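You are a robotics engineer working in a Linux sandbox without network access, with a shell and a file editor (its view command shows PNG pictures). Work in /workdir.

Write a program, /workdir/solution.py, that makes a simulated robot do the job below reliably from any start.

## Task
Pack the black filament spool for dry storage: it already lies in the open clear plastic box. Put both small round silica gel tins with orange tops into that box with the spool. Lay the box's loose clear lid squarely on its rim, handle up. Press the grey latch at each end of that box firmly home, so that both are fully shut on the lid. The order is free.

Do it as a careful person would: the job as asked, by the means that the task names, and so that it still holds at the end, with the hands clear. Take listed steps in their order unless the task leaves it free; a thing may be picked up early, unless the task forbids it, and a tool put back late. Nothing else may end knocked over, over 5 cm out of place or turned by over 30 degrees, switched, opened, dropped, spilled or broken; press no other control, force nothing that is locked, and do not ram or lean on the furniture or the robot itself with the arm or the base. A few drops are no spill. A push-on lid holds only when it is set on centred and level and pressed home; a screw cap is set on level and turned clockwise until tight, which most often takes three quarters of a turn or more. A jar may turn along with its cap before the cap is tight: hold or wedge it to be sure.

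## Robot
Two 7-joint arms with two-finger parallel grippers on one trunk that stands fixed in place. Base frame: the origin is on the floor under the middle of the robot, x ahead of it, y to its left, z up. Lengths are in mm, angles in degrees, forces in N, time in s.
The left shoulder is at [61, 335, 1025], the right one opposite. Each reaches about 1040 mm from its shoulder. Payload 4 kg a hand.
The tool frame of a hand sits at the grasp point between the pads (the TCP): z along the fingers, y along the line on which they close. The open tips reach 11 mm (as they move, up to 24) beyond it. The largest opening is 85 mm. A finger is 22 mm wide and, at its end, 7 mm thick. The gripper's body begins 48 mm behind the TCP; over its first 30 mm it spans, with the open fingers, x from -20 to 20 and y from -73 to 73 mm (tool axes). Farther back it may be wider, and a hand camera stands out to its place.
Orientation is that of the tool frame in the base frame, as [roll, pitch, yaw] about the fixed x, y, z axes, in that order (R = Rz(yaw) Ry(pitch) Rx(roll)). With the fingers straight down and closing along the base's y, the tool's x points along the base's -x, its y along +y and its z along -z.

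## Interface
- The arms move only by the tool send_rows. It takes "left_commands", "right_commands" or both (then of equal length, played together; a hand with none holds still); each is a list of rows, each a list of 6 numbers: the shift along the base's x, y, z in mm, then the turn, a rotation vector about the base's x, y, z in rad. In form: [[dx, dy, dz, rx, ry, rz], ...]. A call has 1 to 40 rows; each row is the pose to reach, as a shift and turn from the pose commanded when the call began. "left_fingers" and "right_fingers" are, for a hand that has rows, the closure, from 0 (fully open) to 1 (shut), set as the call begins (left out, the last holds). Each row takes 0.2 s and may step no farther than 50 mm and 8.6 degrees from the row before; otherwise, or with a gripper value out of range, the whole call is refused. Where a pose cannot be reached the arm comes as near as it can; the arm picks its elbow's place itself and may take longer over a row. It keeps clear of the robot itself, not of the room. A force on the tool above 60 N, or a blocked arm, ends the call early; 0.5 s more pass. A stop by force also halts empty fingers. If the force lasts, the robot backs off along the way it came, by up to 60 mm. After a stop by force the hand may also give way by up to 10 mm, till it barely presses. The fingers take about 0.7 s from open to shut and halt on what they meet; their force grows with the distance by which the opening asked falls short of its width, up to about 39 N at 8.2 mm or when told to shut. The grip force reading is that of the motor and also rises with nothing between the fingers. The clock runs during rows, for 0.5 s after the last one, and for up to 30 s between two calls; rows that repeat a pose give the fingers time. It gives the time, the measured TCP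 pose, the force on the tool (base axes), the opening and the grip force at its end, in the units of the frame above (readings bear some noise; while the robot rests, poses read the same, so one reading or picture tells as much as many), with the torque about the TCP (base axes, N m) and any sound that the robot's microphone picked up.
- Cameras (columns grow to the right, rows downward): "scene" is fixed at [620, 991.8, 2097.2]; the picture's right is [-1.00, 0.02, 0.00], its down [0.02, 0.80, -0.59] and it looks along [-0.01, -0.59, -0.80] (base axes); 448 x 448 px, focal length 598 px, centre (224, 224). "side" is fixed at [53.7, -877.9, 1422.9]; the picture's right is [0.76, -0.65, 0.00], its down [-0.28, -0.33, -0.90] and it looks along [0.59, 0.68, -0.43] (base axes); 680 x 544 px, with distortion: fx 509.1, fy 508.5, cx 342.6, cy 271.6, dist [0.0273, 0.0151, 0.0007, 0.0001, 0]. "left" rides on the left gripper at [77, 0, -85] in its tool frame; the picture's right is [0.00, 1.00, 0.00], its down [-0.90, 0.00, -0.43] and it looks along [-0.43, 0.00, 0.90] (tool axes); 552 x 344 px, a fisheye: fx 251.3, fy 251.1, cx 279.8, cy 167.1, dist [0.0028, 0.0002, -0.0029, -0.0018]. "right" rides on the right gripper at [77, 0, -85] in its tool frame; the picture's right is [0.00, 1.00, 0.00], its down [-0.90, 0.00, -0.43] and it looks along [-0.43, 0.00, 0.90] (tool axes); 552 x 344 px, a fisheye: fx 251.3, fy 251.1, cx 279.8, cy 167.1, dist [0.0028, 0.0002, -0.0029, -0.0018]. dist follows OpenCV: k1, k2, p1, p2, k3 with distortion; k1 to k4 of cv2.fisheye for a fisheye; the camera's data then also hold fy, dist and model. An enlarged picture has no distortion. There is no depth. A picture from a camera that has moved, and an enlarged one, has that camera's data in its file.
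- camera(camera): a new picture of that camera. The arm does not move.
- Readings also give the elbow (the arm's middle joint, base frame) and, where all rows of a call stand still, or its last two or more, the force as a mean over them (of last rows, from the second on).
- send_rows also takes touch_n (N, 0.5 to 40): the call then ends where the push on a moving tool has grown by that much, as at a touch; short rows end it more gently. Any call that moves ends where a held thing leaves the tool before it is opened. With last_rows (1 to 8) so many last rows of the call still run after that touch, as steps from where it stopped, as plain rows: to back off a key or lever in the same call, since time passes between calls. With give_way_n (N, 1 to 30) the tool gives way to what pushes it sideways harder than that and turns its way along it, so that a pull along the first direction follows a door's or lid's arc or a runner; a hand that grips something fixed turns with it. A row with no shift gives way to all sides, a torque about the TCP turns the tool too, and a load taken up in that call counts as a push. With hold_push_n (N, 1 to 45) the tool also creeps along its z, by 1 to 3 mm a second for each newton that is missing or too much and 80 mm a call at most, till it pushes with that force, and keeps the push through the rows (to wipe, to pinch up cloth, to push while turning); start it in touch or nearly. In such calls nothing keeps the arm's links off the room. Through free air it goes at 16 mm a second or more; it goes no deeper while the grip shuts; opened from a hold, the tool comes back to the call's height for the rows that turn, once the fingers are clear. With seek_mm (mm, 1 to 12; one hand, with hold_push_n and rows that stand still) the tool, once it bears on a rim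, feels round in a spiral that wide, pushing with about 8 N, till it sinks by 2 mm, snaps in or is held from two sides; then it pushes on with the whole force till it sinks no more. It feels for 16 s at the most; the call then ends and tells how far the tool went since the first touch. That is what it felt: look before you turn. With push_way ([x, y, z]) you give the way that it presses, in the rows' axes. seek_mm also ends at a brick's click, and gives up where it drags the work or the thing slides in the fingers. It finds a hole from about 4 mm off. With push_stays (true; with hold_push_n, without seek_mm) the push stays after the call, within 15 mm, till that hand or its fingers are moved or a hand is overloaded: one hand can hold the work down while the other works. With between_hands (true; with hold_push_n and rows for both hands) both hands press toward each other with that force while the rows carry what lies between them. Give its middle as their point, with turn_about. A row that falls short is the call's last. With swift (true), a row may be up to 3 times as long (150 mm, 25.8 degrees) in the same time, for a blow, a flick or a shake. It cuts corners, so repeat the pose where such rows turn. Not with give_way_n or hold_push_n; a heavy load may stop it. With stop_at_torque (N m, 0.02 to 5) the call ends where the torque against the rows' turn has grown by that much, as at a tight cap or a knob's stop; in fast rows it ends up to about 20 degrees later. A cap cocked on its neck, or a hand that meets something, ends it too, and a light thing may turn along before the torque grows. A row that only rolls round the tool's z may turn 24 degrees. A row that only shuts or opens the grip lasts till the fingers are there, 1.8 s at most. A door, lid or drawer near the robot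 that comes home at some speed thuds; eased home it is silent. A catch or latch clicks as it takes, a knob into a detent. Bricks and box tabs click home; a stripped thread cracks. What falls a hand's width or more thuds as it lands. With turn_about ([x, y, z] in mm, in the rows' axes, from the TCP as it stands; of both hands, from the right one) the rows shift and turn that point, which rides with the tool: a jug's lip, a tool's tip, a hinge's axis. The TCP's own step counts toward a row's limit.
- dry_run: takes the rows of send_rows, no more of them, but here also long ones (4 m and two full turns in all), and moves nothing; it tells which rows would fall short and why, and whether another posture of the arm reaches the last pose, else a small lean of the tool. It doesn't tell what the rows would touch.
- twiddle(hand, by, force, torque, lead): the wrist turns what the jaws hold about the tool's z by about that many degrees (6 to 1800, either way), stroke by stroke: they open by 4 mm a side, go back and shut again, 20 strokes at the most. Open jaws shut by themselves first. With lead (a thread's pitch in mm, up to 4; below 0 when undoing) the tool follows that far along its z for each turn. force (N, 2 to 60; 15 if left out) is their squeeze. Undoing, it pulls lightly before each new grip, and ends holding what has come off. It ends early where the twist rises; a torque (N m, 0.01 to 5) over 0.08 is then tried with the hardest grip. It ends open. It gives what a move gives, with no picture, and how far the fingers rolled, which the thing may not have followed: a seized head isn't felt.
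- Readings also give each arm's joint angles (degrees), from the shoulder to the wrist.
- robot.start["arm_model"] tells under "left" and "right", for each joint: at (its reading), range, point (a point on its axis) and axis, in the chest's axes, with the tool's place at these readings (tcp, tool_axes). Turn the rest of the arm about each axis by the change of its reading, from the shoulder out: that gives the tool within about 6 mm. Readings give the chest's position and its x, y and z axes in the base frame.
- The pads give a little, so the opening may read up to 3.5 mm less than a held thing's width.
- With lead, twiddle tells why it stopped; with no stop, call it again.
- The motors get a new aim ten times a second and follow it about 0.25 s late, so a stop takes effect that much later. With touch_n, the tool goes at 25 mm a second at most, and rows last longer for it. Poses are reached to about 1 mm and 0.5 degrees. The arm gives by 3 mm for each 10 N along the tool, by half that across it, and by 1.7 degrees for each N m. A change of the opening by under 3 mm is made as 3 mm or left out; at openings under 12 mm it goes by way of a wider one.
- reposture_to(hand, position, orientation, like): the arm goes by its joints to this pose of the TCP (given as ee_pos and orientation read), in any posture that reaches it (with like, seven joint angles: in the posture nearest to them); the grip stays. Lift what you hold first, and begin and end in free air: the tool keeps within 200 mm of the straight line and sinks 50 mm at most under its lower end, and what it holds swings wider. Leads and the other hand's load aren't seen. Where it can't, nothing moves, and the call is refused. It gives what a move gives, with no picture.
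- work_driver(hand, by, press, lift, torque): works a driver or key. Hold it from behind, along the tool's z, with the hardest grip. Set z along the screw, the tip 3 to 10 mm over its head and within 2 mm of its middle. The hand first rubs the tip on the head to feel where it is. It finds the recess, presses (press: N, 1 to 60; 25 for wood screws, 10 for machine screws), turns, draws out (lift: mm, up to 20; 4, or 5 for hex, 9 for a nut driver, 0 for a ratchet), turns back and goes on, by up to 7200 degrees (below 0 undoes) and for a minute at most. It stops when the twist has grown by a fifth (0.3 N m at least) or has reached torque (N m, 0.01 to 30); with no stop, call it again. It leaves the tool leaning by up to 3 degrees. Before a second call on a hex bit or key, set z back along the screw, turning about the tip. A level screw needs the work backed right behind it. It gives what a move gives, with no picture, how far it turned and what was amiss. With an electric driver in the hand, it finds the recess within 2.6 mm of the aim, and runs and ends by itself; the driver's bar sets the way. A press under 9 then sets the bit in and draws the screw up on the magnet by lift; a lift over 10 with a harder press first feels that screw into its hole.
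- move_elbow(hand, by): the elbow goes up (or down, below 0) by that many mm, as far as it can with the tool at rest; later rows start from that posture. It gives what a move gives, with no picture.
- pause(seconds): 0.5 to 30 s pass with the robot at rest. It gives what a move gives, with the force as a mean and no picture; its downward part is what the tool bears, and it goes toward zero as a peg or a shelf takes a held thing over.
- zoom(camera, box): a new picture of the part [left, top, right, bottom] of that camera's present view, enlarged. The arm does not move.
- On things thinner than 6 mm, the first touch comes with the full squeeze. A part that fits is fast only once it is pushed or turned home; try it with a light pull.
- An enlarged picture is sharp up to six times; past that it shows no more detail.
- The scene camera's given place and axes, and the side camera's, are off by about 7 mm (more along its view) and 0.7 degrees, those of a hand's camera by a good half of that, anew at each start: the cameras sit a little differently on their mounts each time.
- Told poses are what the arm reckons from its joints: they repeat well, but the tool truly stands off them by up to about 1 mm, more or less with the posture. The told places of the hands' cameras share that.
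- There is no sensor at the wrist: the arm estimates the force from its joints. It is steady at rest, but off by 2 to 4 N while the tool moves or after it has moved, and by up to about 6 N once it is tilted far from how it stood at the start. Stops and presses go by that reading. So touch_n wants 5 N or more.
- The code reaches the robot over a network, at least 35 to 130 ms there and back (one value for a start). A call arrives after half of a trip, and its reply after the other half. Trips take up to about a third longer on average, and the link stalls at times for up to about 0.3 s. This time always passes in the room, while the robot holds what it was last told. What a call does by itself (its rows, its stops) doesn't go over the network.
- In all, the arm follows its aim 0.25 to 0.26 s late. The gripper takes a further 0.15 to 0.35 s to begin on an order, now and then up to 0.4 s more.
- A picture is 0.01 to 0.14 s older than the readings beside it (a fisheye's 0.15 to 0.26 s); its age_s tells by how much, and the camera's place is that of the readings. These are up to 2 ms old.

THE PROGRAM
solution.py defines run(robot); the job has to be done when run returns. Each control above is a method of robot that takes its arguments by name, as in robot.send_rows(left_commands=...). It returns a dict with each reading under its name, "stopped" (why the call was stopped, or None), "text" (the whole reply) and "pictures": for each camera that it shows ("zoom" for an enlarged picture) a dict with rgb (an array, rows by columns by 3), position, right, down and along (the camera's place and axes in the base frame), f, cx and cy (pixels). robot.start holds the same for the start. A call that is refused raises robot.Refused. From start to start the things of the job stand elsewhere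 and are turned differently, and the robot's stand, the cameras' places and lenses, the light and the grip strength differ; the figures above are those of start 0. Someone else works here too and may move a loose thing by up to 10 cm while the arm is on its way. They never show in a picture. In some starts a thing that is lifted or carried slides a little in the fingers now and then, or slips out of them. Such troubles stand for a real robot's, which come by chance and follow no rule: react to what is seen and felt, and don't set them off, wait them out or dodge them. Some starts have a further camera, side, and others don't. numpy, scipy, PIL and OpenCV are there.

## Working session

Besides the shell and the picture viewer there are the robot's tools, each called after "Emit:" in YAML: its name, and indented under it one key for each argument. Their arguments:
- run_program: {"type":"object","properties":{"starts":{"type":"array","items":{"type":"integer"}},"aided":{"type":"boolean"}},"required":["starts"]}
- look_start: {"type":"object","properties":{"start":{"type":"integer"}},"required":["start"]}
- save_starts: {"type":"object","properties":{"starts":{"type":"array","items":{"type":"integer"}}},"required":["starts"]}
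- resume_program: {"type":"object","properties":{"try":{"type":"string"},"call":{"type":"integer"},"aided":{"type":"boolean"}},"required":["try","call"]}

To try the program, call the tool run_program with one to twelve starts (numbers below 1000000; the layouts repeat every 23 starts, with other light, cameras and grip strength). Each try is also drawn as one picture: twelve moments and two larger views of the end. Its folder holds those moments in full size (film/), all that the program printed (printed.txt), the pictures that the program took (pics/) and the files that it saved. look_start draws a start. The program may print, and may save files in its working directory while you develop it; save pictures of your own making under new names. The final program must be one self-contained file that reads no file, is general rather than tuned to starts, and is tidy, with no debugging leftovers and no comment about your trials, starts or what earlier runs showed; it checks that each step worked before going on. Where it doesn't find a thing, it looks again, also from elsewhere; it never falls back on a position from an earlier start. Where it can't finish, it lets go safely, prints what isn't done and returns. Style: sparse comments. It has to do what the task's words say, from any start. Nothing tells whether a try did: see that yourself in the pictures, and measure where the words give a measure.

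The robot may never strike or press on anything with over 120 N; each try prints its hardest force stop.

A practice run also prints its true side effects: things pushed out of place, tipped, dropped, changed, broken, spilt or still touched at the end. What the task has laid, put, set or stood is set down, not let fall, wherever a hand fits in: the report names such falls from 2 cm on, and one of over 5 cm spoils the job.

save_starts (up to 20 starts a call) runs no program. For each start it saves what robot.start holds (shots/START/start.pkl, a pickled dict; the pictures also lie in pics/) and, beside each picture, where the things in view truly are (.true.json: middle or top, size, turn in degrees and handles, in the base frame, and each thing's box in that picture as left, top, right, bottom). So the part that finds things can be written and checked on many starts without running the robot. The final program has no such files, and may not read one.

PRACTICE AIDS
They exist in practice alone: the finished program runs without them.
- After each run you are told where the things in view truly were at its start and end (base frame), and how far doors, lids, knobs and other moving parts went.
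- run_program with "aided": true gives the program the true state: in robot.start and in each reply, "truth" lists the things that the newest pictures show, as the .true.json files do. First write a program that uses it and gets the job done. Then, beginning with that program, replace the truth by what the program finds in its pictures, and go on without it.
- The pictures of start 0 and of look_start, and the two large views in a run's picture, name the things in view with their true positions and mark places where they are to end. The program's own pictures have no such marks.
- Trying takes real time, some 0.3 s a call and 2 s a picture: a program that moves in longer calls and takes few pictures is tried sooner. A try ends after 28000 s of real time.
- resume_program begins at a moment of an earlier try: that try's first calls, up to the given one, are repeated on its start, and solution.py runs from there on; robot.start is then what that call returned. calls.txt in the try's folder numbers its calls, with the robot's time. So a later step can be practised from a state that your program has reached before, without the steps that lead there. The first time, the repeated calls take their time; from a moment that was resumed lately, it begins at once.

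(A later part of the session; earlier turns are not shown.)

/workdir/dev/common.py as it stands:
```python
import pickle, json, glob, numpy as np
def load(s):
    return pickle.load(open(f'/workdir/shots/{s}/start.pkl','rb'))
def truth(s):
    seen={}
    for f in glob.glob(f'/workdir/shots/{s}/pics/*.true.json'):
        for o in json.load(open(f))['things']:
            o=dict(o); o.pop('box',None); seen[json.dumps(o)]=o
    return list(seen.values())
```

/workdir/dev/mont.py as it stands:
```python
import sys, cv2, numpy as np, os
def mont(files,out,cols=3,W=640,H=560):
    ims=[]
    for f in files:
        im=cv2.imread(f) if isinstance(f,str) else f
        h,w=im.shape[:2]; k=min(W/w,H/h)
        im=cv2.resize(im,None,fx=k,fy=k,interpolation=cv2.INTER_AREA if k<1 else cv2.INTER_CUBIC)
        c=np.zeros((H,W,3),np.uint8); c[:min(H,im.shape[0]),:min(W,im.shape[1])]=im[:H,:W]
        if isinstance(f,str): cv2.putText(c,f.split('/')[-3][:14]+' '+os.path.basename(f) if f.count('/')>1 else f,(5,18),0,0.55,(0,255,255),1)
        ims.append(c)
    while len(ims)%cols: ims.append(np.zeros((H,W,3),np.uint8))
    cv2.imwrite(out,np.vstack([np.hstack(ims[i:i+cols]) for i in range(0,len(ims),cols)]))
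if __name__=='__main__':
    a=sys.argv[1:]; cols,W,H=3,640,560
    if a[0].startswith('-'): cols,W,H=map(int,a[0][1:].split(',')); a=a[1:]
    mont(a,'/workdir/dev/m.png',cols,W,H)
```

```bash
cd /workdir; ls; ls dev dev/parts runs; wc -l dev/parts/*; cat dev/parts/a_geom.py dev/parts/b_aided.py
```

```text
dev
pics
runs
shots
solution.py
start0
dev:
common.py
fake.py
kin.py
lib0.py
looks.json
m.png
m_left_0.png
m_left_1.png
m_right_0.png
m_right_1.png
m_scene_0.png
m_scene_1.png
m_side_0.png
m_side_1.png
meas.py
mont.py
parts
t_ik.py
t_ik2.py

dev/parts:
a_geom.py
b_aided.py
c_motion.py
d_job.py

runs:
003_start0
004_start0
005_start0
006_start0
007_start0
008_start0
  109 dev/parts/a_geom.py
   38 dev/parts/b_aided.py
  231 dev/parts/c_motion.py
  407 dev/parts/d_job.py
  785 total
"""Puts both silica gel tins into the storage box, lays the lid on and presses both latches home."""
import itertools

import cv2
import numpy as np
from scipy.spatial.transform import Rotation

# Box frame: origin under its middle, x across, y along. Lid frame: likewise, with the handle at -y.
DESK = 740.0
BOX_HALF = np.array([166.5, 244.0])
FLOOR_HALF = np.array([142.5, 215.0])
RIM, FLOOR = 240.0, 4.0
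PIVOT_Y, PIVOT_Z, LATCH_HALF, LATCH_OPEN = 252.0, 200.0, 90.0, 70.0
LID_HALF = np.array([171.5, 249.0])
SKIRT, LID_TOP = 12.0, 15.0
HANDLE_Y, HANDLE_Z, POST = -100.0, 43.0, 50.0
TIN_RADIUS, TIN_HEIGHT = 24.0, 22.0
SPOOL_RADIUS, SPOOL_TOP = 100.0, 66.0
TRAVEL = DESK + RIM + 130
UP = np.array([0.0, 0.0, 1.0])


class Trouble(Exception):
    """A step did not work out."""


def pose(position=(0, 0, 0), turn=(0, 0, 0)):
    """A 4x4 pose from a position and a rotation vector in degrees."""
    T = np.eye(4)
    T[:3, :3] = Rotation.from_rotvec(turn, degrees=True).as_matrix()
    T[:3, 3] = position
    return T


def flat(x, y, z, yaw):
    return pose((x, y, z), (0, 0, yaw))


def tool(position, heading, lean, roll=0.0):
    """Fingers down, camera towards the heading, then the tips leant that way and rolled to its left."""
    return (flat(*position, heading) @ pose(turn=(roll, 0, 0)) @ pose(turn=(0, -lean, 0))
            @ np.diag([1.0, -1.0, -1.0, 1.0]))


def shifted(T, by):
    return pose(by) @ T


def raised(T, z):
    return shifted(T, (z - T[2, 3]) * UP)


def apply(T, points):
    return np.asarray(points, float) @ T[:3, :3].T + T[:3, 3]


def inverse(T):
    return np.linalg.inv(T)


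def yaw_of(T):
    return np.degrees(np.arctan2(T[1, 0], T[0, 0]))


def tilt_of(T):
    return np.degrees(np.arccos(np.clip(T[2, 2], -1, 1)))


def bearing(v):
    return np.degrees(np.arctan2(v[1], v[0]))


def towards(heading):
    return np.array([np.cos(np.radians(heading)), np.sin(np.radians(heading)), 0.0])


def wrap(angle):
    return (angle + 180.0) % 360.0 - 180.0


def difference(A, B):
    """Shift and rotation vector (rad) from A to B; either may be a stack of poses."""
    turn = B[..., :3, :3] @ np.swapaxes(A[..., :3, :3], -1, -2)
    return B[..., :3, 3] - A[..., :3, 3], Rotation.from_matrix(turn).as_rotvec()


def apart(A, B):
    shift, turn = difference(A, B)
    return np.linalg.norm(shift, axis=-1), np.degrees(np.linalg.norm(turn, axis=-1))


def between(A, B, share):
    shift, turn = difference(A, B)
    T = np.array(A)
    T[..., :3, 3] += share * shift
    T[..., :3, :3] = Rotation.from_rotvec(share * turn).as_matrix() @ A[..., :3, :3]
    return T


def outline(half, z=0.0, count=9):
    along = np.linspace(-1, 1, count)
    unit = [(a, s) for s in (-1, 1) for a in along] + [(s, a) for s in (-1, 1) for a in along]
    return np.c_[np.array(unit) * half, np.full(len(unit), z)]


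def latch_frame(end, angle):
    """In the box frame: origin on the hinge, y inward and z up the plate of the latch at that end."""
    return flat(0, end * PIVOT_Y, PIVOT_Z, 90 * (end + 1)) @ pose(turn=(angle, 0, 0))


import json
class Eyes:
    def __init__(self, robot):
        self.robot = robot; self.box = self.lid = self.spool = None; self.tins = []; self.angles = {-1: 70, 1: 70}
        self.log = []
        self.take(robot.start, 'start')

    def take(self, reply, tag):
        tins = []
        for o in reply.get('truth', []):
            n = o['name']
            if n == 'low storage box rim':
                self.box = flat(o['top'][0], o['top'][1], DESK, o['yaw'])
            elif n == 'low storage box lid':
                self.lid = flat(o['centre'][0], o['centre'][1], o['centre'][2] - 25, o['yaw']); self.lid_tilt = o['tilt']; self.lid_raw = o
            elif n == 'silica gel tin':
                tins.append(np.array(o['centre']))
            elif n == 'filament spool':
                self.spool = np.array(o['centre'])
            elif n.endswith('latch') and n.startswith('low storage'):
                self.angles[-1 if 'front' in n else 1] = o['now']
        self.seen = tins
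        if len(tins) == 2 or not self.tins:
            self.tins = tins
        elif tins:
            k = int(np.argmin([np.linalg.norm(t - tins[0]) for t in self.tins])); self.tins[k] = tins[0]
        if self.spool is None:
            self.spool = apply(self.box, [10, -108, 35])

    def look(self, camera, tag):
        reply = self.robot.camera(camera=camera)
        self.take(reply, tag)
        keep = [o for o in reply['truth'] if o['name'].startswith(('low storage', 'silica', 'filament spool'))]
        self.log.append(dict(tag=tag, camera=camera, position=list(map(float, reply['pictures'][camera]['position'])), truth=keep))
        json.dump(self.log, open('looks.json', 'w'))
        print('look', tag, camera, 'box', self.box[:2, 3], yaw_of(self.box).round(), 'lid', self.lid_raw['centre'], self.lid_raw['yaw'], self.lid_raw['tilt'], 'tins', [t.tolist() for t in self.seen], self.angles)
```

```bash
cd /workdir; cat dev/parts/c_motion.py
```

```text
def slab_distance(offsets):
    """Signed distance to a block, from a point's offsets beyond each pair of its faces."""
    d = np.stack(offsets, -1)
    return np.linalg.norm(np.maximum(d, 0), axis=-1) + np.minimum(d.max(-1), 0)


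class Obstacles:
    """Distances to the box, to its latches and to upright cylinders (x, y, radius, top)."""

    def __init__(self, box, cylinders=(), lidded=False, latches=(-1, 1)):
        self.to_box, self.cylinders, self.lidded, self.latches = inverse(box), cylinders, lidded, latches

    def __call__(self, points):
        x, y, z = np.moveaxis(apply(self.to_box, points), -1, 0)
        if self.lidded:
            near = [slab_distance([abs(x) - LID_HALF[0], abs(y) - LID_HALF[1], z - RIM - 12]),
                    slab_distance([abs(x) - 55, abs(y) - 105, z - RIM - 38])]
        else:
            height = np.clip(z / RIM, 0, 1)
            inside = np.maximum(abs(x) - FLOOR_HALF[0] - 10 * height, abs(y) - FLOOR_HALF[1] - 15 * height)
            outside = slab_distance([abs(x) - BOX_HALF[0], abs(y) - BOX_HALF[1]])
            near = [slab_distance([np.maximum(outside, -inside), z - RIM])]
        near += [slab_distance([abs(x) - LATCH_HALF, abs(end * y - PIVOT_Y - 25) - 29, abs(z - PIVOT_Z - 16) - 20])
                 for end in self.latches]
        near += [slab_distance([np.hypot(points[..., 0] - cx, points[..., 1] - cy) - radius, points[..., 2] - top])
                 for cx, cy, radius, top in self.cylinders]
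        return np.min(near, axis=0)


def hand_balls(opening):
    """Balls (x, y, z, radius) in the tool frame that cover the wrist and the gripper."""
    balls = [(0, 0, z, 41) for z in (-270, -235, -200, -165, -135)]
    balls += [(0, 0, -108, 39), (0, 0, -68, 23), (80, 0, -97, 21), (-44, 0, -107, 27)]
    for s in (-1, 1):
        pad = s * (opening / 2 + 4)
        balls += [(56, s * 28, -155, 23), (0, s * 54, -85, 21), (0, s * (opening / 2 + 22), -45, 19),
                  (0, s * 30, -60, 21), (0, s * (opening / 2 + 16), -20, 15)]
        balls += [(x, pad, z, 6) for x in (-6, 6) for z in (-5, 5, 15)]
    return np.array(balls, float)


def hand_clearance(poses, opening, obstacles):
    balls = hand_balls(opening)
    centres = np.einsum('...ij,bj->...bi', poses[..., :3, :3], balls[:, :3]) + poses[..., None, :3, 3]
    return (obstacles(centres) - balls[:, 3]).min(-1)


class Kinematics:
    """One arm's model, evaluated for many postures at once."""

    def __init__(self, start, side):
        model = start['arm_model'][side]
        chest, axes = np.array(start['chest position']), np.array(start['chest axes'])
        self.zero = np.array(model['at'])
        self.low, self.high = np.array(model['range']).T
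        self.points = np.array(model['point']) @ axes + chest
        self.axes = np.array(model['axis']) @ axes
        self.axes /= np.linalg.norm(self.axes, axis=1)[:, None]
        self.cross = np.array([np.cross(np.eye(3), a) for a in self.axes])
        self.tcp = np.array(model['tcp']) @ axes + chest
        self.turn = Rotation.from_matrix((np.array(model['tool_axes']) @ axes).T).as_matrix()
        self.shoulder = self.points[1]
        self.hand_length = np.linalg.norm(self.tcp - self.points[5])
        self.span = np.linalg.norm(np.diff(self.points[[1, 3, 5]], axis=0), axis=1).sum()

    def forward(self, q):
        angles = np.radians(q - self.zero)[..., None, None]
        turns = np.eye(3) + np.sin(angles) * self.cross + (1 - np.cos(angles)) * (self.cross @ self.cross)
        R, t = np.tile(np.eye(3), (len(q), 1, 1)), np.zeros((len(q), 3))
        points, axes = [], []
        for i in range(7):
            points.append(R @ self.points[i] + t)
            axes.append(R @ self.axes[i])
            R = R @ turns[:, i]
            t = points[-1] - R @ self.points[i]
        T = np.tile(np.eye(4), (len(q), 1, 1))
        T[:, :3, :3], T[:, :3, 3] = R @ self.turn, R @ self.tcp + t
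        return T, np.stack(points, 1), np.stack(axes, 1)

    def approach(self, q, goals, rounds):
        """Follows the goals with the least joint motion, as the arm does; also gives the error left."""
        for _ in range(rounds):
            T, points, axes = self.forward(q)
            shift, turn = difference(T, goals)
            error = np.c_[shift, 300 * turn]
            J = np.concatenate([np.cross(axes, T[:, None, :3, 3] - points), 300 * axes], 2)
            step = (J @ np.linalg.solve(np.swapaxes(J, 1, 2) @ J + 100 * np.eye(6), error[..., None]))[..., 0]
            step /= np.maximum(1, abs(step).max(1) / 0.35)[:, None]
            q = np.clip(q + np.degrees(step), self.low, self.high)
        return q, np.linalg.norm(error, axis=1), points

    def stretch(self, poses):
        """How far the wrist is from the shoulder, as a share of the arm's length."""
        wrist = poses[..., :3, 3] - self.hand_length * poses[..., :3, 2]
        return np.linalg.norm(wrist - self.shoulder, axis=-1) / self.span

    def postures(self, goals):
        """Several elbow-up postures for each goal: their joint angles and which goal each belongs to."""
        seeds = list(itertools.product((-45, -20, 0, 20, 45), (-110, 0, 110)))
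        owner = np.repeat(np.arange(len(goals)), len(seeds))
        swivel, twist = np.tile(seeds, (len(goals), 1)).T
        q = np.tile([0.0, 35, 0, 75, 0, 60, 0], (len(owner), 1))
        q[:, 2], q[:, 6] = swivel, twist
        wanted = goals[owner, :3, 3] - self.hand_length * goals[owner, :3, 2] - self.points[0]
        now = self.forward(q)[1][:, 5] - self.points[0]
        q[:, 0] = wrap(bearing(wanted.T) - bearing(now.T)) * np.sign(self.axes[0, 2])
        q, error, _ = self.approach(q, goals[owner], 25)
        return q[error < 1], owner[error < 1]

    def rate(self, q, paths, obstacles):
        """The cost of following each path from its posture; infinite where that fails or comes too near."""
        margin, room, elbow = np.full((3, len(q)), np.inf)
        ok = np.ones(len(q), bool)
        for k in range(1, paths.shape[1]):
            length, angle = apart(paths[:, k - 1], paths[:, k])
            steps = int(max(length.max() / 35, angle.max() / 7)) + 1
            for i in range(1, steps + 1):
                q, error, points = self.approach(q, between(paths[:, k - 1], paths[:, k], i / steps), 3)
                ok &= error < 3
                margin = np.minimum(margin, np.minimum(q - self.low, self.high - q).min(1))
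                links = np.stack([points[:, 3] + s * (points[:, 5] - points[:, 3]) for s in np.linspace(0, 1, 6)], 1)
                room = np.minimum(room, np.minimum(obstacles(links), links[..., 2] - DESK - 100).min(1) - 48)
                outward = (points[:, 3, 1] - self.shoulder[1]) * np.sign(self.shoulder[1])
                elbow = np.minimum(elbow, points[:, 3, 2] - self.shoulder[2] - np.maximum(outward, 0))
        cost = np.maximum(0, 25 - margin) + 0.8 * np.maximum(0, 45 - room) + 0.1 * np.maximum(0, 200 - elbow)
        return np.where(ok & (margin > 4) & (room > 8), cost, np.inf)


class Route:
    """A chain of tool poses, the first of them in free air, with what its maker wants to keep about it."""

    def __init__(self, poses, cost=0.0, **notes):
        self.poses, self.cost, self.posture, self.arm = np.array(poses), cost, None, None
        self.__dict__.update(notes)


def closure(opening):
    return float(np.clip(1 - opening / 85.0, 0, 1))


class Arm:
    def __init__(self, robot, side):
        self.robot, self.side = robot, side
        self.model = Kinematics(robot.start, side)
        self.read(robot.start)
        self.aim = self.at

    def read(self, reply):
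        self.at = pose(reply[self.side + '_ee_pos'])
        self.at[:3, :3] = Rotation.from_euler('xyz', reply[self.side + '_orientation'], degrees=True).as_matrix()
        self.joints = np.array(reply[self.side + '_joint angles'], float)
        self.width = reply[self.side + '_width']
        self.force = np.array(reply.get(self.side + '_mean force') or reply[self.side + '_ft_force'], float)

    def rows(self, poses):
        return [np.r_[difference(self.aim, T)].tolist() for T in poses]

    def move(self, *goals, step=40.0, rest=0, opening=None, touch=None):
        """Goes straight through the goals, step mm a row. With touch, tells whether it was stopped by one."""
        chain, last = [], self.aim
        for goal in goals:
            length, angle = apart(last, goal)
            count = int(max(length / step, angle / min(7.0, step / 5)) * 1.2) + 1
            shares = np.arange(1, count + 1) / count
            chain += [between(last, goal, s - 0.2 * np.sin(2 * np.pi * s) / (2 * np.pi)) for s in shares]
            last = goal
        chain += [last] * rest
        extras = {} if touch is None else {'touch_n': touch}
        if opening is not None:
            extras[self.side + '_fingers'] = closure(opening)
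        for first in range(0, len(chain), 40):
            part = chain[first:first + 40]
            reply = self.robot.send_rows(**{self.side + '_commands': self.rows(part)}, **extras)
            self.read(reply)
            self.aim = part[-1]
            if reply['stopped'] or apart(self.at, self.aim)[0] > 20:
                self.aim = self.at
                if touch is None or not reply['stopped']:
                    raise Trouble(f"the {self.side} arm stopped short: {reply['stopped'] or 'out of reach'}")
                return True
        return False

    def grip(self, opening):
        self.move(rest=6, opening=opening)

    def rise(self, z=TRAVEL):
        if self.aim[2, 3] < z - 5:
            self.move(raised(self.aim, z))

    def best_route(self, routes, obstacles, stay=False):
        """The cheapest route that the arm can follow, from its present posture or (unless stay) a new one."""
        routes = [r for r in routes if 0.38 < self.model.stretch(r.poses).min()
                  and self.model.stretch(r.poses).max() < 0.988]
        routes = sorted(routes, key=lambda r: r.cost)[:30]
        if not routes:
            return None
        paths, base = np.array([r.poses for r in routes]), np.array([r.cost for r in routes])
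        onward = np.concatenate([np.tile(self.aim, (len(routes), 1, 1, 1)), paths], 1)
        costs = base + self.model.rate(np.tile(self.joints, (len(routes), 1)), onward, obstacles)
        cost, index, posture = costs.min(), costs.argmin(), None
        if not stay and cost > base.min() + 8:
            q, owner = self.model.postures(paths[:, 0])
            if len(q):
                onward[:, 0] = paths[:, 0]
                costs = (base[owner] + self.model.rate(q, onward[owner], obstacles)
                         + 5 + 0.02 * abs(q - self.joints).max(1))
                if costs.min() < cost:
                    cost, index, posture = costs.min(), owner[costs.argmin()], q[costs.argmin()]
        if not np.isfinite(cost):
            return None
        return Route(**{**routes[index].__dict__, 'cost': cost, 'posture': posture, 'arm': self})

    def begin(self, route, opening=None):
        """Goes to the first pose of a route."""
        T = route.poses[0]
        if route.posture is None:
            self.move(T, rest=2, opening=opening)
            return
        try:
            reply = self.robot.reposture_to(
                hand=self.side, position=T[:3, 3].tolist(), like=route.posture.tolist(),
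                orientation=Rotation.from_matrix(T[:3, :3]).as_euler('xyz', degrees=True).tolist())
        except self.robot.Refused as refusal:
            raise Trouble(f'the {self.side} arm could not change its posture: {refusal}')
        self.read(reply)
        self.aim = self.at if reply['stopped'] else T
        if reply['stopped']:
            raise Trouble(f"the {self.side} arm stopped short: {reply['stopped']}")
        self.move(rest=3, opening=opening)
```

```bash
cd /workdir; cat dev/parts/d_job.py; cat dev/fake.py
```

```text
CAMERA = np.array([77.0, 0.0, -85.0])
CAMERA_LEAN = 25.4


def tip_depth(lean, opening):
    """How far the fingers' lowest corner lies under the tool point."""
    reach = 26.5 - 14 * (opening / 85.0) ** 2.5
    return reach * np.cos(np.radians(lean)) + 12 * abs(np.sin(np.radians(lean)))


def cheapest(routes):
    return min((r for r in routes if r), key=lambda r: r.cost, default=None)


class Job:
    def __init__(self, robot):
        self.robot = robot
        self.arms = [Arm(robot, side) for side in ('left', 'right')]
        self.eyes = Eyes(robot)
        self.lidded = False

    def obstacles(self, tins=()):
        things = [(*t[:2], TIN_RADIUS, t[2] + TIN_HEIGHT / 2) for t in tins]
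        things.append((*self.eyes.spool[:2], SPOOL_RADIUS, DESK + SPOOL_TOP))
        return Obstacles(self.eyes.box, things, self.lidded)

    def other(self, arm):
        return self.arms[arm is self.arms[0]]

    def park(self, arm):
        """Draws the hand back in front of its shoulder."""
        arm.rise()
        shoulder = arm.model.shoulder
        if np.hypot(*(arm.aim[:2, 3] - shoulder[:2])) < 400 and abs(arm.aim[1, 3]) > 280:
            return
        side = np.sign(shoulder[1])
        routes = [Route([tool((*(shoulder + 340 * towards(side * turn))[:2], TRAVEL + 60), heading, 10)], abs(turn - 15) / 5)
                  for turn in (0, 15, 30) for heading in range(0, 360, 45)]
        route = arm.best_route(routes, self.obstacles())
        if route:
            arm.begin(route)

    def view(self, arm, target, distance, turn=0.0):
        """Points the hand camera at the target from about that distance, turned that much from the arm's line."""
        line = bearing(target - arm.model.shoulder)
        routes = []
        for scale, slant, share in itertools.product((1, 0.85, 1.15), (0, 12, 24, 36, 48), (1, 0.7, 0.4)):
            heading = line + share * turn
            ray = np.sin(np.radians(slant)) * towards(heading) - np.cos(np.radians(slant)) * UP
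            T = tool((0, 0, 0), heading, slant + CAMERA_LEAN - 8)
            T = shifted(T, target - scale * distance * ray - apply(T, CAMERA))
            if T[2, 3] > TRAVEL - 40:
                routes.append(Route([T], 40 * abs(scale - 1) + slant / 3 + (1 - share) * abs(turn) / 2))
        route = arm.best_route(routes, self.obstacles())
        if not route:
            return False
        arm.rise()
        arm.begin(route, opening=85)
        print('view', arm.side, route.poses[0][:3, 3].round(), route.cost, route.posture is not None, arm.joints)
        return True

    def study_box(self, arm):
        self.park(self.other(arm))
        for turn in (-45, 45, 0):
            if self.view(arm, apply(self.eyes.box, [0, 0, RIM]), 400, turn):
                self.eyes.look(arm.side, 'box')

    def in_box(self, tin):
        return bool(np.all(abs(apply(inverse(self.eyes.box), tin)[:2]) < FLOOR_HALF))

    def tin_routes(self, arm, tin, others, opening):
        box, obstacles = self.eyes.box, self.obstacles(others)
        spots = [apply(box, (x, y, FLOOR)) for x in (-75, -25, 25, 75) for y in (-150, -100, -50, 0, 50, 100, 150)]
        spots = [s for s in spots if obstacles(s + 10 * UP) > TIN_RADIUS + 22]
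        headings, routes = range(0, 360, 15), []

        def over(base, heading, lean):
            return tool(base - 12 * np.sin(np.radians(lean)) * towards(heading)
                        + (tip_depth(lean, 2 * TIN_RADIUS) + 2) * UP, heading, lean)

        def column_costs(poses, width, wanted):
            column = np.array([[raised(T, z) for z in np.linspace(T[2, 3], DESK + RIM + 60, 9)] for T in poses])
            room = hand_clearance(column, width, obstacles).min(1)
            stretch = arm.model.stretch(column).max(1)
            costs = 1.5 * np.maximum(0, wanted - room) + 200 * np.maximum(0, stretch - 0.92)
            return np.where((room > 3) & (stretch < 0.985), costs, np.inf)

        foot = tin - TIN_HEIGHT / 2 * UP
        for lean in (0, 10, 20, 30, 40, -10, -20):
            picks = [over(foot, h, lean) for h in headings]
            places = [over(s, h, lean) for s in spots for h in headings]
            pick_costs, place_costs = column_costs(picks, opening, 20), column_costs(places, 62, 35)
            pairs = []
            for i, j in itertools.product(np.flatnonzero(np.isfinite(pick_costs)), np.flatnonzero(np.isfinite(place_costs))):
                line = bearing(foot - arm.model.shoulder)
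                pairs.append((pick_costs[i] + place_costs[j] + abs(wrap(headings[i] - headings[j % len(headings)])) / 20
                              + abs(wrap(headings[i] - line)) / 25 + abs(lean - 15) / 5, i, j))
            chosen = set()
            for cost, i, j in sorted(pairs):
                if i in chosen:
                    continue
                chosen.add(i)
                pick, place, high = picks[i], places[j], DESK + RIM + 70
                routes.append(Route([raised(pick, TRAVEL), shifted(pick, 60 * UP), pick, raised(pick, high),
                                     raised(place, high), place, raised(place, TRAVEL - 30)], cost))
        return routes

    def put_tin(self, index):
        eyes, opening = self.eyes, 76
        def plan(arms, stay=False):
            others = [t for k, t in enumerate(eyes.tins) if k != index]
            return cheapest(arm.best_route(self.tin_routes(arm, eyes.tins[index], others, opening), self.obstacles(others), stay) for arm in arms)
        route = plan(self.arms)
        if not route:
            raise Trouble('no way to reach a tin')
        arm = route.arm
        print('tin route', arm.side, route.cost, route.posture, [(T[:3, 3].round().tolist(), round(yaw_of(T)), round(180 - tilt_of(T))) for T in route.poses[[2, 5]]])
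        self.park(self.other(arm))
        arm.rise()
        was = eyes.tins[index].copy()
        arm.begin(route, opening)
        eyes.look(arm.side, 'tin_high')
        if np.linalg.norm(eyes.tins[index] - was) > 10:
            raise Trouble('the tin was moved')
        _, near, pick, up, across, place, out = route.poses
        arm.move(near, rest=2)
        eyes.look(arm.side, 'tin_near')
        if np.linalg.norm(eyes.tins[index] - was) > 10:
            raise Trouble('the tin was moved')
        arm.move(pick, step=10, touch=12)
        arm.grip(0)
        print('grip', arm.width, arm.at[:3, 3], arm.force)
        if abs(arm.width - 47) > 4:
            arm.grip(opening)
            raise Trouble('missed the tin')
        arm.move(shifted(pick, 15 * UP), step=8, rest=2)
        eyes.look(arm.side, 'tin_held')
        arm.move(up, across, step=30, rest=2)
        eyes.look(arm.side, 'tin_across')
        print('across', arm.width)
        arm.move(shifted(place, 25 * UP), step=30, rest=2)
        eyes.look(arm.side, 'tin_low')
        arm.move(place, step=5, touch=8)
        print('placed', arm.width, arm.at[:3, 3], arm.force)
        arm.grip(62)
        arm.move(shifted(place, 90 * UP), step=25, rest=2)
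        eyes.look(arm.side, 'tin_placed')
        arm.move(out, rest=2, opening=62)
        eyes.look(arm.side, 'tin_out')

    def lid_gap(self, lid):
        """How far the lid is from the box and its latches, seen from above."""
        x, y = apply(inverse(self.eyes.box) @ lid, outline(LID_HALF, count=21))[:, :2].T
        return min(slab_distance([abs(x) - BOX_HALF[0], abs(y) - BOX_HALF[1]]).min(),
                   slab_distance([abs(x) - LATCH_HALF, abs(y) - PIVOT_Y - 54]).min())

    def lid_routes(self, arm, lid):
        box, obstacles = self.eyes.box, self.obstacles()
        local = apply(inverse(box), lid[:3, 3])
        away = box[:3, 1] * np.sign(local[1]) if abs(local[1]) > BOX_HALF[1] else box[:3, 0] * np.sign(local[0])
        aside = next((d for d in range(0, 150, 10) if self.lid_gap(shifted(lid, d * away)) > 25), 150) * away
        back = -towards(bearing(lid[:3, 3] - arm.model.shoulder))
        back -= away * min(0.0, back @ away)
        carry, routes = DESK + RIM + 40, []
        for lean, post, flip, pull in itertools.product(range(15, 55, 5), (0, 180), (0, 180), (20, 80)):
            s, c = np.sin(np.radians(lean)), np.cos(np.radians(lean))
            grip = tool((POST - 24 * s + 8 * c) * towards(post) + (0, HANDLE_Y, LID_TOP + tip_depth(lean, 10) + 0.5), post, lean)
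            seat = box @ flat(0, 0, RIM - SKIRT, flip)
            lifted = shifted(lid, 22 * UP)
            clear = shifted(lifted, aside + pull * back)
            high, above = raised(clear, carry), raised(seat, carry)
            middle = between(high, above, 0.5)
            middle = shifted(middle, -90 * towards(bearing(middle[:3, 3] - arm.model.shoulder)))
            pick = lid @ grip
            start = raised(shifted(pick, (pull + 40) * back), TRAVEL - 20)
            poses = np.array([start, shifted(pick, 55 * UP), pick] + [L @ grip for L in (lifted, clear, high, middle, above, seat)])
            stretch = arm.model.stretch(poses).max()
            if stretch > 0.988:
                continue
            column = np.array([between(poses[a], poses[a + 1], k / 6) for a in (0, 1, 4) for k in range(7)])
            room = hand_clearance(column, 40, obstacles).min()
            if room > 8:
                routes.append(Route(poses, 0.8 * max(0, 40 - room) + 200 * max(0, stretch - 0.93) + abs(lean - 35) / 4
                                    + pull / 30 + apart(lid, seat)[1] / 20, grip=grip, flip=flip, lean=lean))
        return routes

    def lid_plan(self, lid):
        return cheapest(arm.best_route(self.lid_routes(arm, lid), self.obstacles()) for arm in self.arms)

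    def drag_lid(self):
        """Slides the lid along the desk to where a hand can take it by the handle's corner."""
        lid, obstacles = self.eyes.lid, self.obstacles()
        handle = apply(lid, (0, HANDLE_Y, HANDLE_Z))
        arm = min(self.arms, key=lambda a: np.linalg.norm(handle - a.model.shoulder))
        line = bearing(arm.model.shoulder - handle)
        for length, turn in itertools.product((50, 75, 100, 125), (0, -35, 35, -70, 70)):
            goal = shifted(lid, length * towards(line + turn))
            if self.lid_gap(goal) < min(20, self.lid_gap(lid)):
                continue
            if not any(arm.model.stretch(r.poses).max() < 0.975 for r in self.lid_routes(arm, goal)) or not self.lid_plan(goal):
                continue
            routes = []
            for post, lean, roll in itertools.product((0, 180), (0, 15, 30), (0, -12, 12, -22, 22, -32, 32)):
                grip = tool((0, HANDLE_Y, HANDLE_Z + 5), post, lean, roll)
                pick, drop = lid @ grip, goal @ grip
                start = raised(shifted(pick, 120 * towards(line)), TRAVEL - 20)
                poses = np.array([start, pick @ pose((0, 0, -60)), pick, drop, drop @ pose((0, 0, -60)),
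                                  raised(shifted(drop, 60 * towards(line)), TRAVEL - 20)])
                column = np.array([between(poses[a], poses[a + 1], k / 6) for a in range(5) for k in range(7)])
                if hand_clearance(column, 40, obstacles).min() > 15:
                    routes.append(Route(poses, abs(roll) / 4 + abs(lean - 15) / 5 + 200 * max(0, arm.model.stretch(poses).max() - 0.93)))
            route = arm.best_route(routes, obstacles)
            if route:
                break
        else:
            raise Trouble('the lid is out of reach')
        print('drag', length, turn, route.cost)
        _, near, pick, drop, off, out = route.poses
        self.park(self.other(arm))
        arm.rise()
        arm.begin(route, 40)
        arm.move(near, rest=2)
        self.eyes.look(arm.side, 'drag_near')
        arm.move(pick, step=10, touch=12)
        arm.grip(0)
        print('drag grip', arm.width)
        arm.move(drop, step=8, rest=1)
        arm.grip(40)
        arm.move(off, out, rest=2)
        self.eyes.look(arm.side, 'drag_done')

    def settle(self, arm, goal):
        for _ in range(3):
            shift, turn = difference(arm.at, goal)
            if np.linalg.norm(shift) < 0.6 and np.degrees(np.linalg.norm(turn)) < 0.15:
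                break
            aim = shifted(arm.aim, shift)
            aim[:3, :3] = Rotation.from_rotvec(turn).as_matrix() @ aim[:3, :3]
            arm.move(aim, rest=2)
            print('  settle', np.round(difference(arm.at, goal)[0], 1), np.degrees(difference(arm.at, goal)[1]).round(2))

    def put_lid(self):
        eyes = self.eyes
        arm = min(self.arms, key=lambda a: np.linalg.norm(eyes.lid[:3, 3] - a.model.shoulder))
        route = self.lid_plan(eyes.lid)
        if route:
            arm = route.arm
        if arm.side not in self.studied:
            self.study_box(arm); self.studied.add(arm.side)
        for turn in (0, 40):
            if self.view(arm, eyes.lid[:3, 3], 480, turn):
                eyes.look(arm.side, 'lid_view')
        route = self.lid_plan(eyes.lid)
        if not route:
            self.drag_lid()
            route = self.lid_plan(eyes.lid)
            if not route:
                raise Trouble('no way to take the lid')
        arm = route.arm
        print('lid route', arm.side, route.cost, route.posture, route.lean, route.flip, route.poses[:, :3, 3].round().tolist())
        self.park(self.other(arm))
        arm.rise()
        was = eyes.lid.copy()
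        arm.begin(route, 60)
        eyes.look(arm.side, 'lid_high')
        _, near, pick, lifted, clear, high, middle, above, seat = route.poses
        if apart(eyes.lid, was)[0] > 5:
            raise Trouble('the lid was moved')
        arm.move(near, rest=2, opening=40)
        eyes.look(arm.side, 'lid_near')
        if apart(eyes.lid, was)[0] > 5:
            raise Trouble('the lid was moved')
        arm.move(pick, step=8, touch=12, rest=1)
        print('at pick', arm.at[:3, 3] - pick[:3, 3], arm.force)
        arm.grip(0)
        print('grip', arm.width, arm.at[:3, 3] - pick[:3, 3], arm.force)
        eyes.look(arm.side, 'lid_gripped')
        arm.move(lifted, step=5, rest=3)
        eyes.look(arm.side, 'lid_lifted')
        print('  tool', arm.at[:3, 3], arm.width)
        arm.move(clear, high, step=20, rest=3)
        eyes.look(arm.side, 'lid_up')
        arm.move(middle, step=20, rest=3)
        eyes.look(arm.side, 'lid_middle')
        arm.move(above, step=20, rest=3)
        eyes.look(arm.side, 'lid_above')
        print('  tool', arm.at[:3, 3], arm.width)
        fix = (eyes.box[:3, 3] - eyes.lid[:3, 3] + above[:3, 3] - arm.at[:3, 3]) * (1, 1, 0) * -1 * -1
        fix = (eyes.box[:3, 3] - eyes.lid[:3, 3] - (above[:3, 3] - arm.at[:3, 3])) * (1, 1, 0)
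        seat = shifted(seat, fix)
        arm.move(shifted(seat, 22 * UP), step=8, rest=2)
        self.settle(arm, shifted(seat, 22 * UP))
        eyes.look(arm.side, 'lid_hover')
        arm.move(shifted(arm.aim, -23 * UP), step=3, touch=12, rest=3)
        print('seat', arm.at[:3, 3] - seat[:3, 3], arm.force)
        eyes.look(arm.side, 'lid_down')
        arm.grip(40)
        self.lidded = True
        arm.move(arm.aim @ pose((0, 0, -70)), step=20, rest=2)
        eyes.look(arm.side, 'lid_released')
        if self.view(arm, apply(eyes.box, [0, 0, RIM]), 400, 0):
            eyes.look(arm.side, 'lidded')

    def latch_routes(self, arm, end):
        hinge, routes = self.eyes.box @ latch_frame(end, 0), []
        inward = hinge[:3, 1]
        obstacles = Obstacles(self.eyes.box, lidded=True, latches=())
        for turn, lean, along in itertools.product((0, -15, 15, -30, 30, -42, 42, -52, 52), (62, 72), (0, -30, 30)):
            T = tool((0, 0, 0), bearing(inward) + turn, lean)
            corners = apply(T, [(11, y, 25) for y in (-8, 8)])
            tip = corners[np.argmax(corners @ inward)]
            arc = [shifted(T, apply(self.eyes.box @ latch_frame(end, a), (along, -2, 37)) - tip)
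                   for a in (105, 90, 75, 60, 45, 30, 15, 3)]
            near = shifted(arc[0], -45 * inward - 25 * T[:3, 2])
            poses = np.array([raised(near, TRAVEL - 20), near] + arc)
            stretch = arm.model.stretch(poses).max()
            balls = hand_balls(0)
            balls = balls[balls[:, 2] < -30]
            room = (obstacles(np.array([apply(P, balls[:, :3]) for P in poses])) - balls[:, 3]).min()
            if room > 5:
                routes.append(Route(poses, abs(turn) / 4 + abs(lean - 72) / 5 + abs(along) / 4 + 200 * max(0, stretch - 0.93)
                                    + max(0, 20 - room), inward=inward, end=end, note=(turn, lean, along, room)))
        return routes

    def shut_latches(self):
        eyes = self.eyes
        options = [[arm.best_route(self.latch_routes(arm, end), self.obstacles()) for arm, end in zip(self.arms, ends)]
                   for ends in ((1, -1), (-1, 1))]
        options = [o for o in options if all(o)]
        if not options:
            raise Trouble('the latches are out of reach')
        routes = min(options, key=lambda o: sum(r.cost for r in o))
        for route in routes:
            arm = route.arm
            print('latch route', arm.side, route.end, route.cost, route.note, route.posture)
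            arm.rise()
            arm.begin(route, 0)
            eyes.look(arm.side, 'latch_high')
            arm.move(route.poses[1], rest=2)
            eyes.look(arm.side, 'latch_near')
            print('  joints', arm.joints, arm.model.forward(arm.joints[None])[1][0, 3].round())
        for route in routes:
            arm = route.arm
            arm.move(route.poses[2], step=15, rest=3)
            route.rest = arm.force
            for T in route.poses[3:]:
                pass
            arm.move(*route.poses[3:], step=6, rest=3, touch=12)
            print('  arc', arm.at[:3, 3] - route.poses[-1][:3, 3], arm.force - route.rest)
            eyes.look(arm.side, 'latch_pressed')
        for k in range(8):
            rows = {}
            for route in routes:
                arm = route.arm
                goal = shifted(arm.aim, 2 * route.inward)
                rows[arm.side + '_commands'] = arm.rows([goal] * 3)
                arm.aim = goal
            reply = self.robot.send_rows(**rows)
            for route in routes:
                route.arm.read(reply)
            push = [(r.rest - r.arm.force) @ r.inward for r in routes]
            print('  press', np.round(push, 1), [round((r.arm.at[:3, 3] - r.poses[-1][:3, 3]) @ r.inward, 1) for r in routes], [l for l in reply['text'].split('\n') if 'sound' in l or 'click' in l])
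            if min(push) > 18 or max(push) > 30:
                break
        rows = {}
        for route in routes:
            arm = route.arm
            goals = [shifted(arm.aim, -d * route.inward) for d in (4, 10, 20, 35, 55, 70, 70, 70)]
            rows[arm.side + '_commands'] = arm.rows(goals)
            arm.aim = goals[-1]
        reply = self.robot.send_rows(**rows)
        for route in routes:
            route.arm.read(reply)
            eyes.look(route.arm.side, 'latch_shut')
            route.arm.move(raised(route.arm.aim, TRAVEL - 20), rest=2)
            eyes.look(route.arm.side, 'latch_shut_high')

    def attempt(self, step, *args):
        for _ in range(3):
            try:
                return step(*args)
            except Trouble as trouble:
                print('TROUBLE', trouble)
                for arm in self.arms:
                    arm.rise()

    def run(self):
        arm = min(self.arms, key=lambda a: np.linalg.norm(self.eyes.box[:3, 3] - a.model.shoulder))
        self.study_box(arm); self.studied = {arm.side}
        for index in (0, 1):
            self.attempt(self.put_tin, index)
        self.attempt(self.put_lid)
        self.attempt(self.shut_latches)


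def run(robot):
    np.set_printoptions(suppress=True, precision=2)
    send = robot.send_rows
    def spy(**kw):
        reply = send(**kw)
        extra = [l for l in reply['text'].split('\n') if not l.startswith(('left_', 'right_', 'chest', 't:', 'left joints', 'right joints'))]
        if extra or reply['stopped']:
            print('   >>', reply['t'], reply['stopped'], extra)
        return reply
    robot.send_rows = spy
    Job(robot).run()
# kinematic stand-in for the robot: checks plans without the simulator
import sys, time, numpy as np, importlib.util
from common import *
from scipy.spatial.transform import Rotation
def loadsol():
    spec=importlib.util.spec_from_file_location('sol','/workdir/solution.py'); m=importlib.util.module_from_spec(spec); spec.loader.exec_module(m); return m
S=loadsol()
class Fake:
    class Refused(Exception): pass
    def __init__(s,n):
        s.start=load(n); s.T=truth(n); s.start['truth']=s.T
        s.k={a:S.Kinematics(s.start,a) for a in('left','right')}; s.q={a:s.k[a].zero[None].copy() for a in s.k}
        s.aim={a:s.k[a].forward(s.q[a])[0][0] for a in s.k}; s.w={a:85 for a in s.k}; s.t=0
    def reply(s):
        r={'stopped':None,'text':'t: 0','t':s.t,'truth':s.T}
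        for a in s.k:
            T=s.k[a].forward(s.q[a])[0][0]
            r[a+'_ee_pos']=T[:3,3]; r[a+'_orientation']=Rotation.from_matrix(T[:3,:3]).as_euler('xyz',degrees=True)
            r[a+'_joint angles']=s.q[a][0].round(); r[a+'_width']=s.w[a]; r[a+'_ft_force']=[0,0,0]
        return r
    def send_rows(s,**kw):
        for a in s.k:
            if a+'_fingers' in kw: s.w[a]=47 if kw[a+'_fingers']==1 else 85*(1-kw[a+'_fingers'])
            base=s.aim[a]; prev=base
            for row in kw.get(a+'_commands',[]):
                T=base.copy(); T[:3,3]+=row[:3]; T[:3,:3]=Rotation.from_rotvec(row[3:]).as_matrix()@T[:3,:3]
                d,an=S.apart(prev,T); assert d<=50 and an<=8.6,(d,an); prev=T
                s.q[a],e,_=s.k[a].approach(s.q[a],T[None],5); s.aim[a]=T; s.t+=.2
        return s.reply()
    def reposture_to(s,hand,position,orientation,like):
        s.q[hand]=np.array([like]); s.aim[hand]=s.k[hand].forward(s.q[hand])[0][0]; s.t+=5; return s.reply()
    def camera(s,camera):
        r=s.reply(); r['pictures']={camera:{'position':[0,0,0]}}; return r
if __name__=='__main__':
    for n in sys.argv[1:]:
        t=time.time(); f=Fake(int(n)); print('=====',n); S.run(f); print('cpu',time.time()-t,'robot',f.t)
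```

```bash
cd /workdir; python3 dev/mont.py -2,700,560 start0/pics/000_scene.png start0/pics/000_side.png start0/pics/000_left.png start0/pics/000_right.png; cat dev/common.py; cat dev/meas.py; sed -n 1,200p dev/lib0.py | grep -n "def " 
```

```text
import pickle, json, glob, numpy as np
def load(s):
    return pickle.load(open(f'/workdir/shots/{s}/start.pkl','rb'))
def truth(s):
    seen={}
    for f in glob.glob(f'/workdir/shots/{s}/pics/*.true.json'):
        for o in json.load(open(f))['things']:
            o=dict(o); o.pop('box',None); seen[json.dumps(o)]=o
    return list(seen.values())
import sys, json, cv2, numpy as np
sys.path.insert(0,'/workdir/dev')
from lib0 import project
def loadpic(f):
    p=json.load(open(f.replace('.png','.json')))
    p={k:(np.array(v) if isinstance(v,list) else v) for k,v in p.items()}
    p['rgb']=cv2.imread(f)[:,:,::-1].copy(); return p
def rectify(pic,o,ex,ey,xr,yr,res):
    xs=np.arange(xr[0],xr[1],res); ys=np.arange(yr[0],yr[1],res)
    P=np.asarray(o,float)+xs[None,:,None]*np.asarray(ex,float)+ys[:,None,None]*np.asarray(ey,float)
    uv=np.nan_to_num(project(pic,P),nan=-1).astype(np.float32)
    return cv2.remap(pic['rgb'],uv[...,0],uv[...,1],cv2.INTER_CUBIC)
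def grid(im,xr,yr,res,step=10):
    im=im[:,:,::-1].copy()
    for x in range(int(np.ceil(xr[0]/step))*step,int(xr[1]),step):
        u=int((x-xr[0])/res); cv2.line(im,(u,0),(u,8),(0,255,255),1); cv2.putText(im,str(x),(u-10,20),0,0.35,(0,255,255),1)
        for y in range(int(np.ceil(yr[0]/step))*step,int(yr[1]),step): cv2.circle(im,(u,int((y-yr[0])/res)),1,(0,255,0),-1)
    for y in range(int(np.ceil(yr[0]/step))*step,int(yr[1]),step):
        v=int((y-yr[0])/res); cv2.line(im,(0,v),(8,v),(0,255,255),1); cv2.putText(im,str(y),(10,v+4),0,0.35,(0,255,255),1)
    return im
4:def rot_of(o): return Rot.from_euler('xyz', o, degrees=True)
5:def down(yaw=0.0, lean=0.0):
10:    def __init__(s, robot, side, st):
13:    def rows(s,p,R,step=40,dstep=7,extra=0):
17:    def move(s,p=None,R=None,step=40,dstep=7,extra=0,fingers=None,**kw):
29:def project(pic, P):
46:def zoom_at(robot,cam,P,half,base=None):
52:def cam_pose(eye,target,xdir):
62:def skew(a): return np.array([[0,-a[2],a[1]],[a[2],0,-a[0]],[-a[1],a[0],0]])
64:    def __init__(s,start,side):
70:    def fk(s,q):
77:    def ik(s,p,R,q,n=60,margin=3):
91:def tool(yaw,lean=0.0):
93:def repost(arm,p,R,seed=None):
101:def tr(r,names=('lid','latch')):
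```

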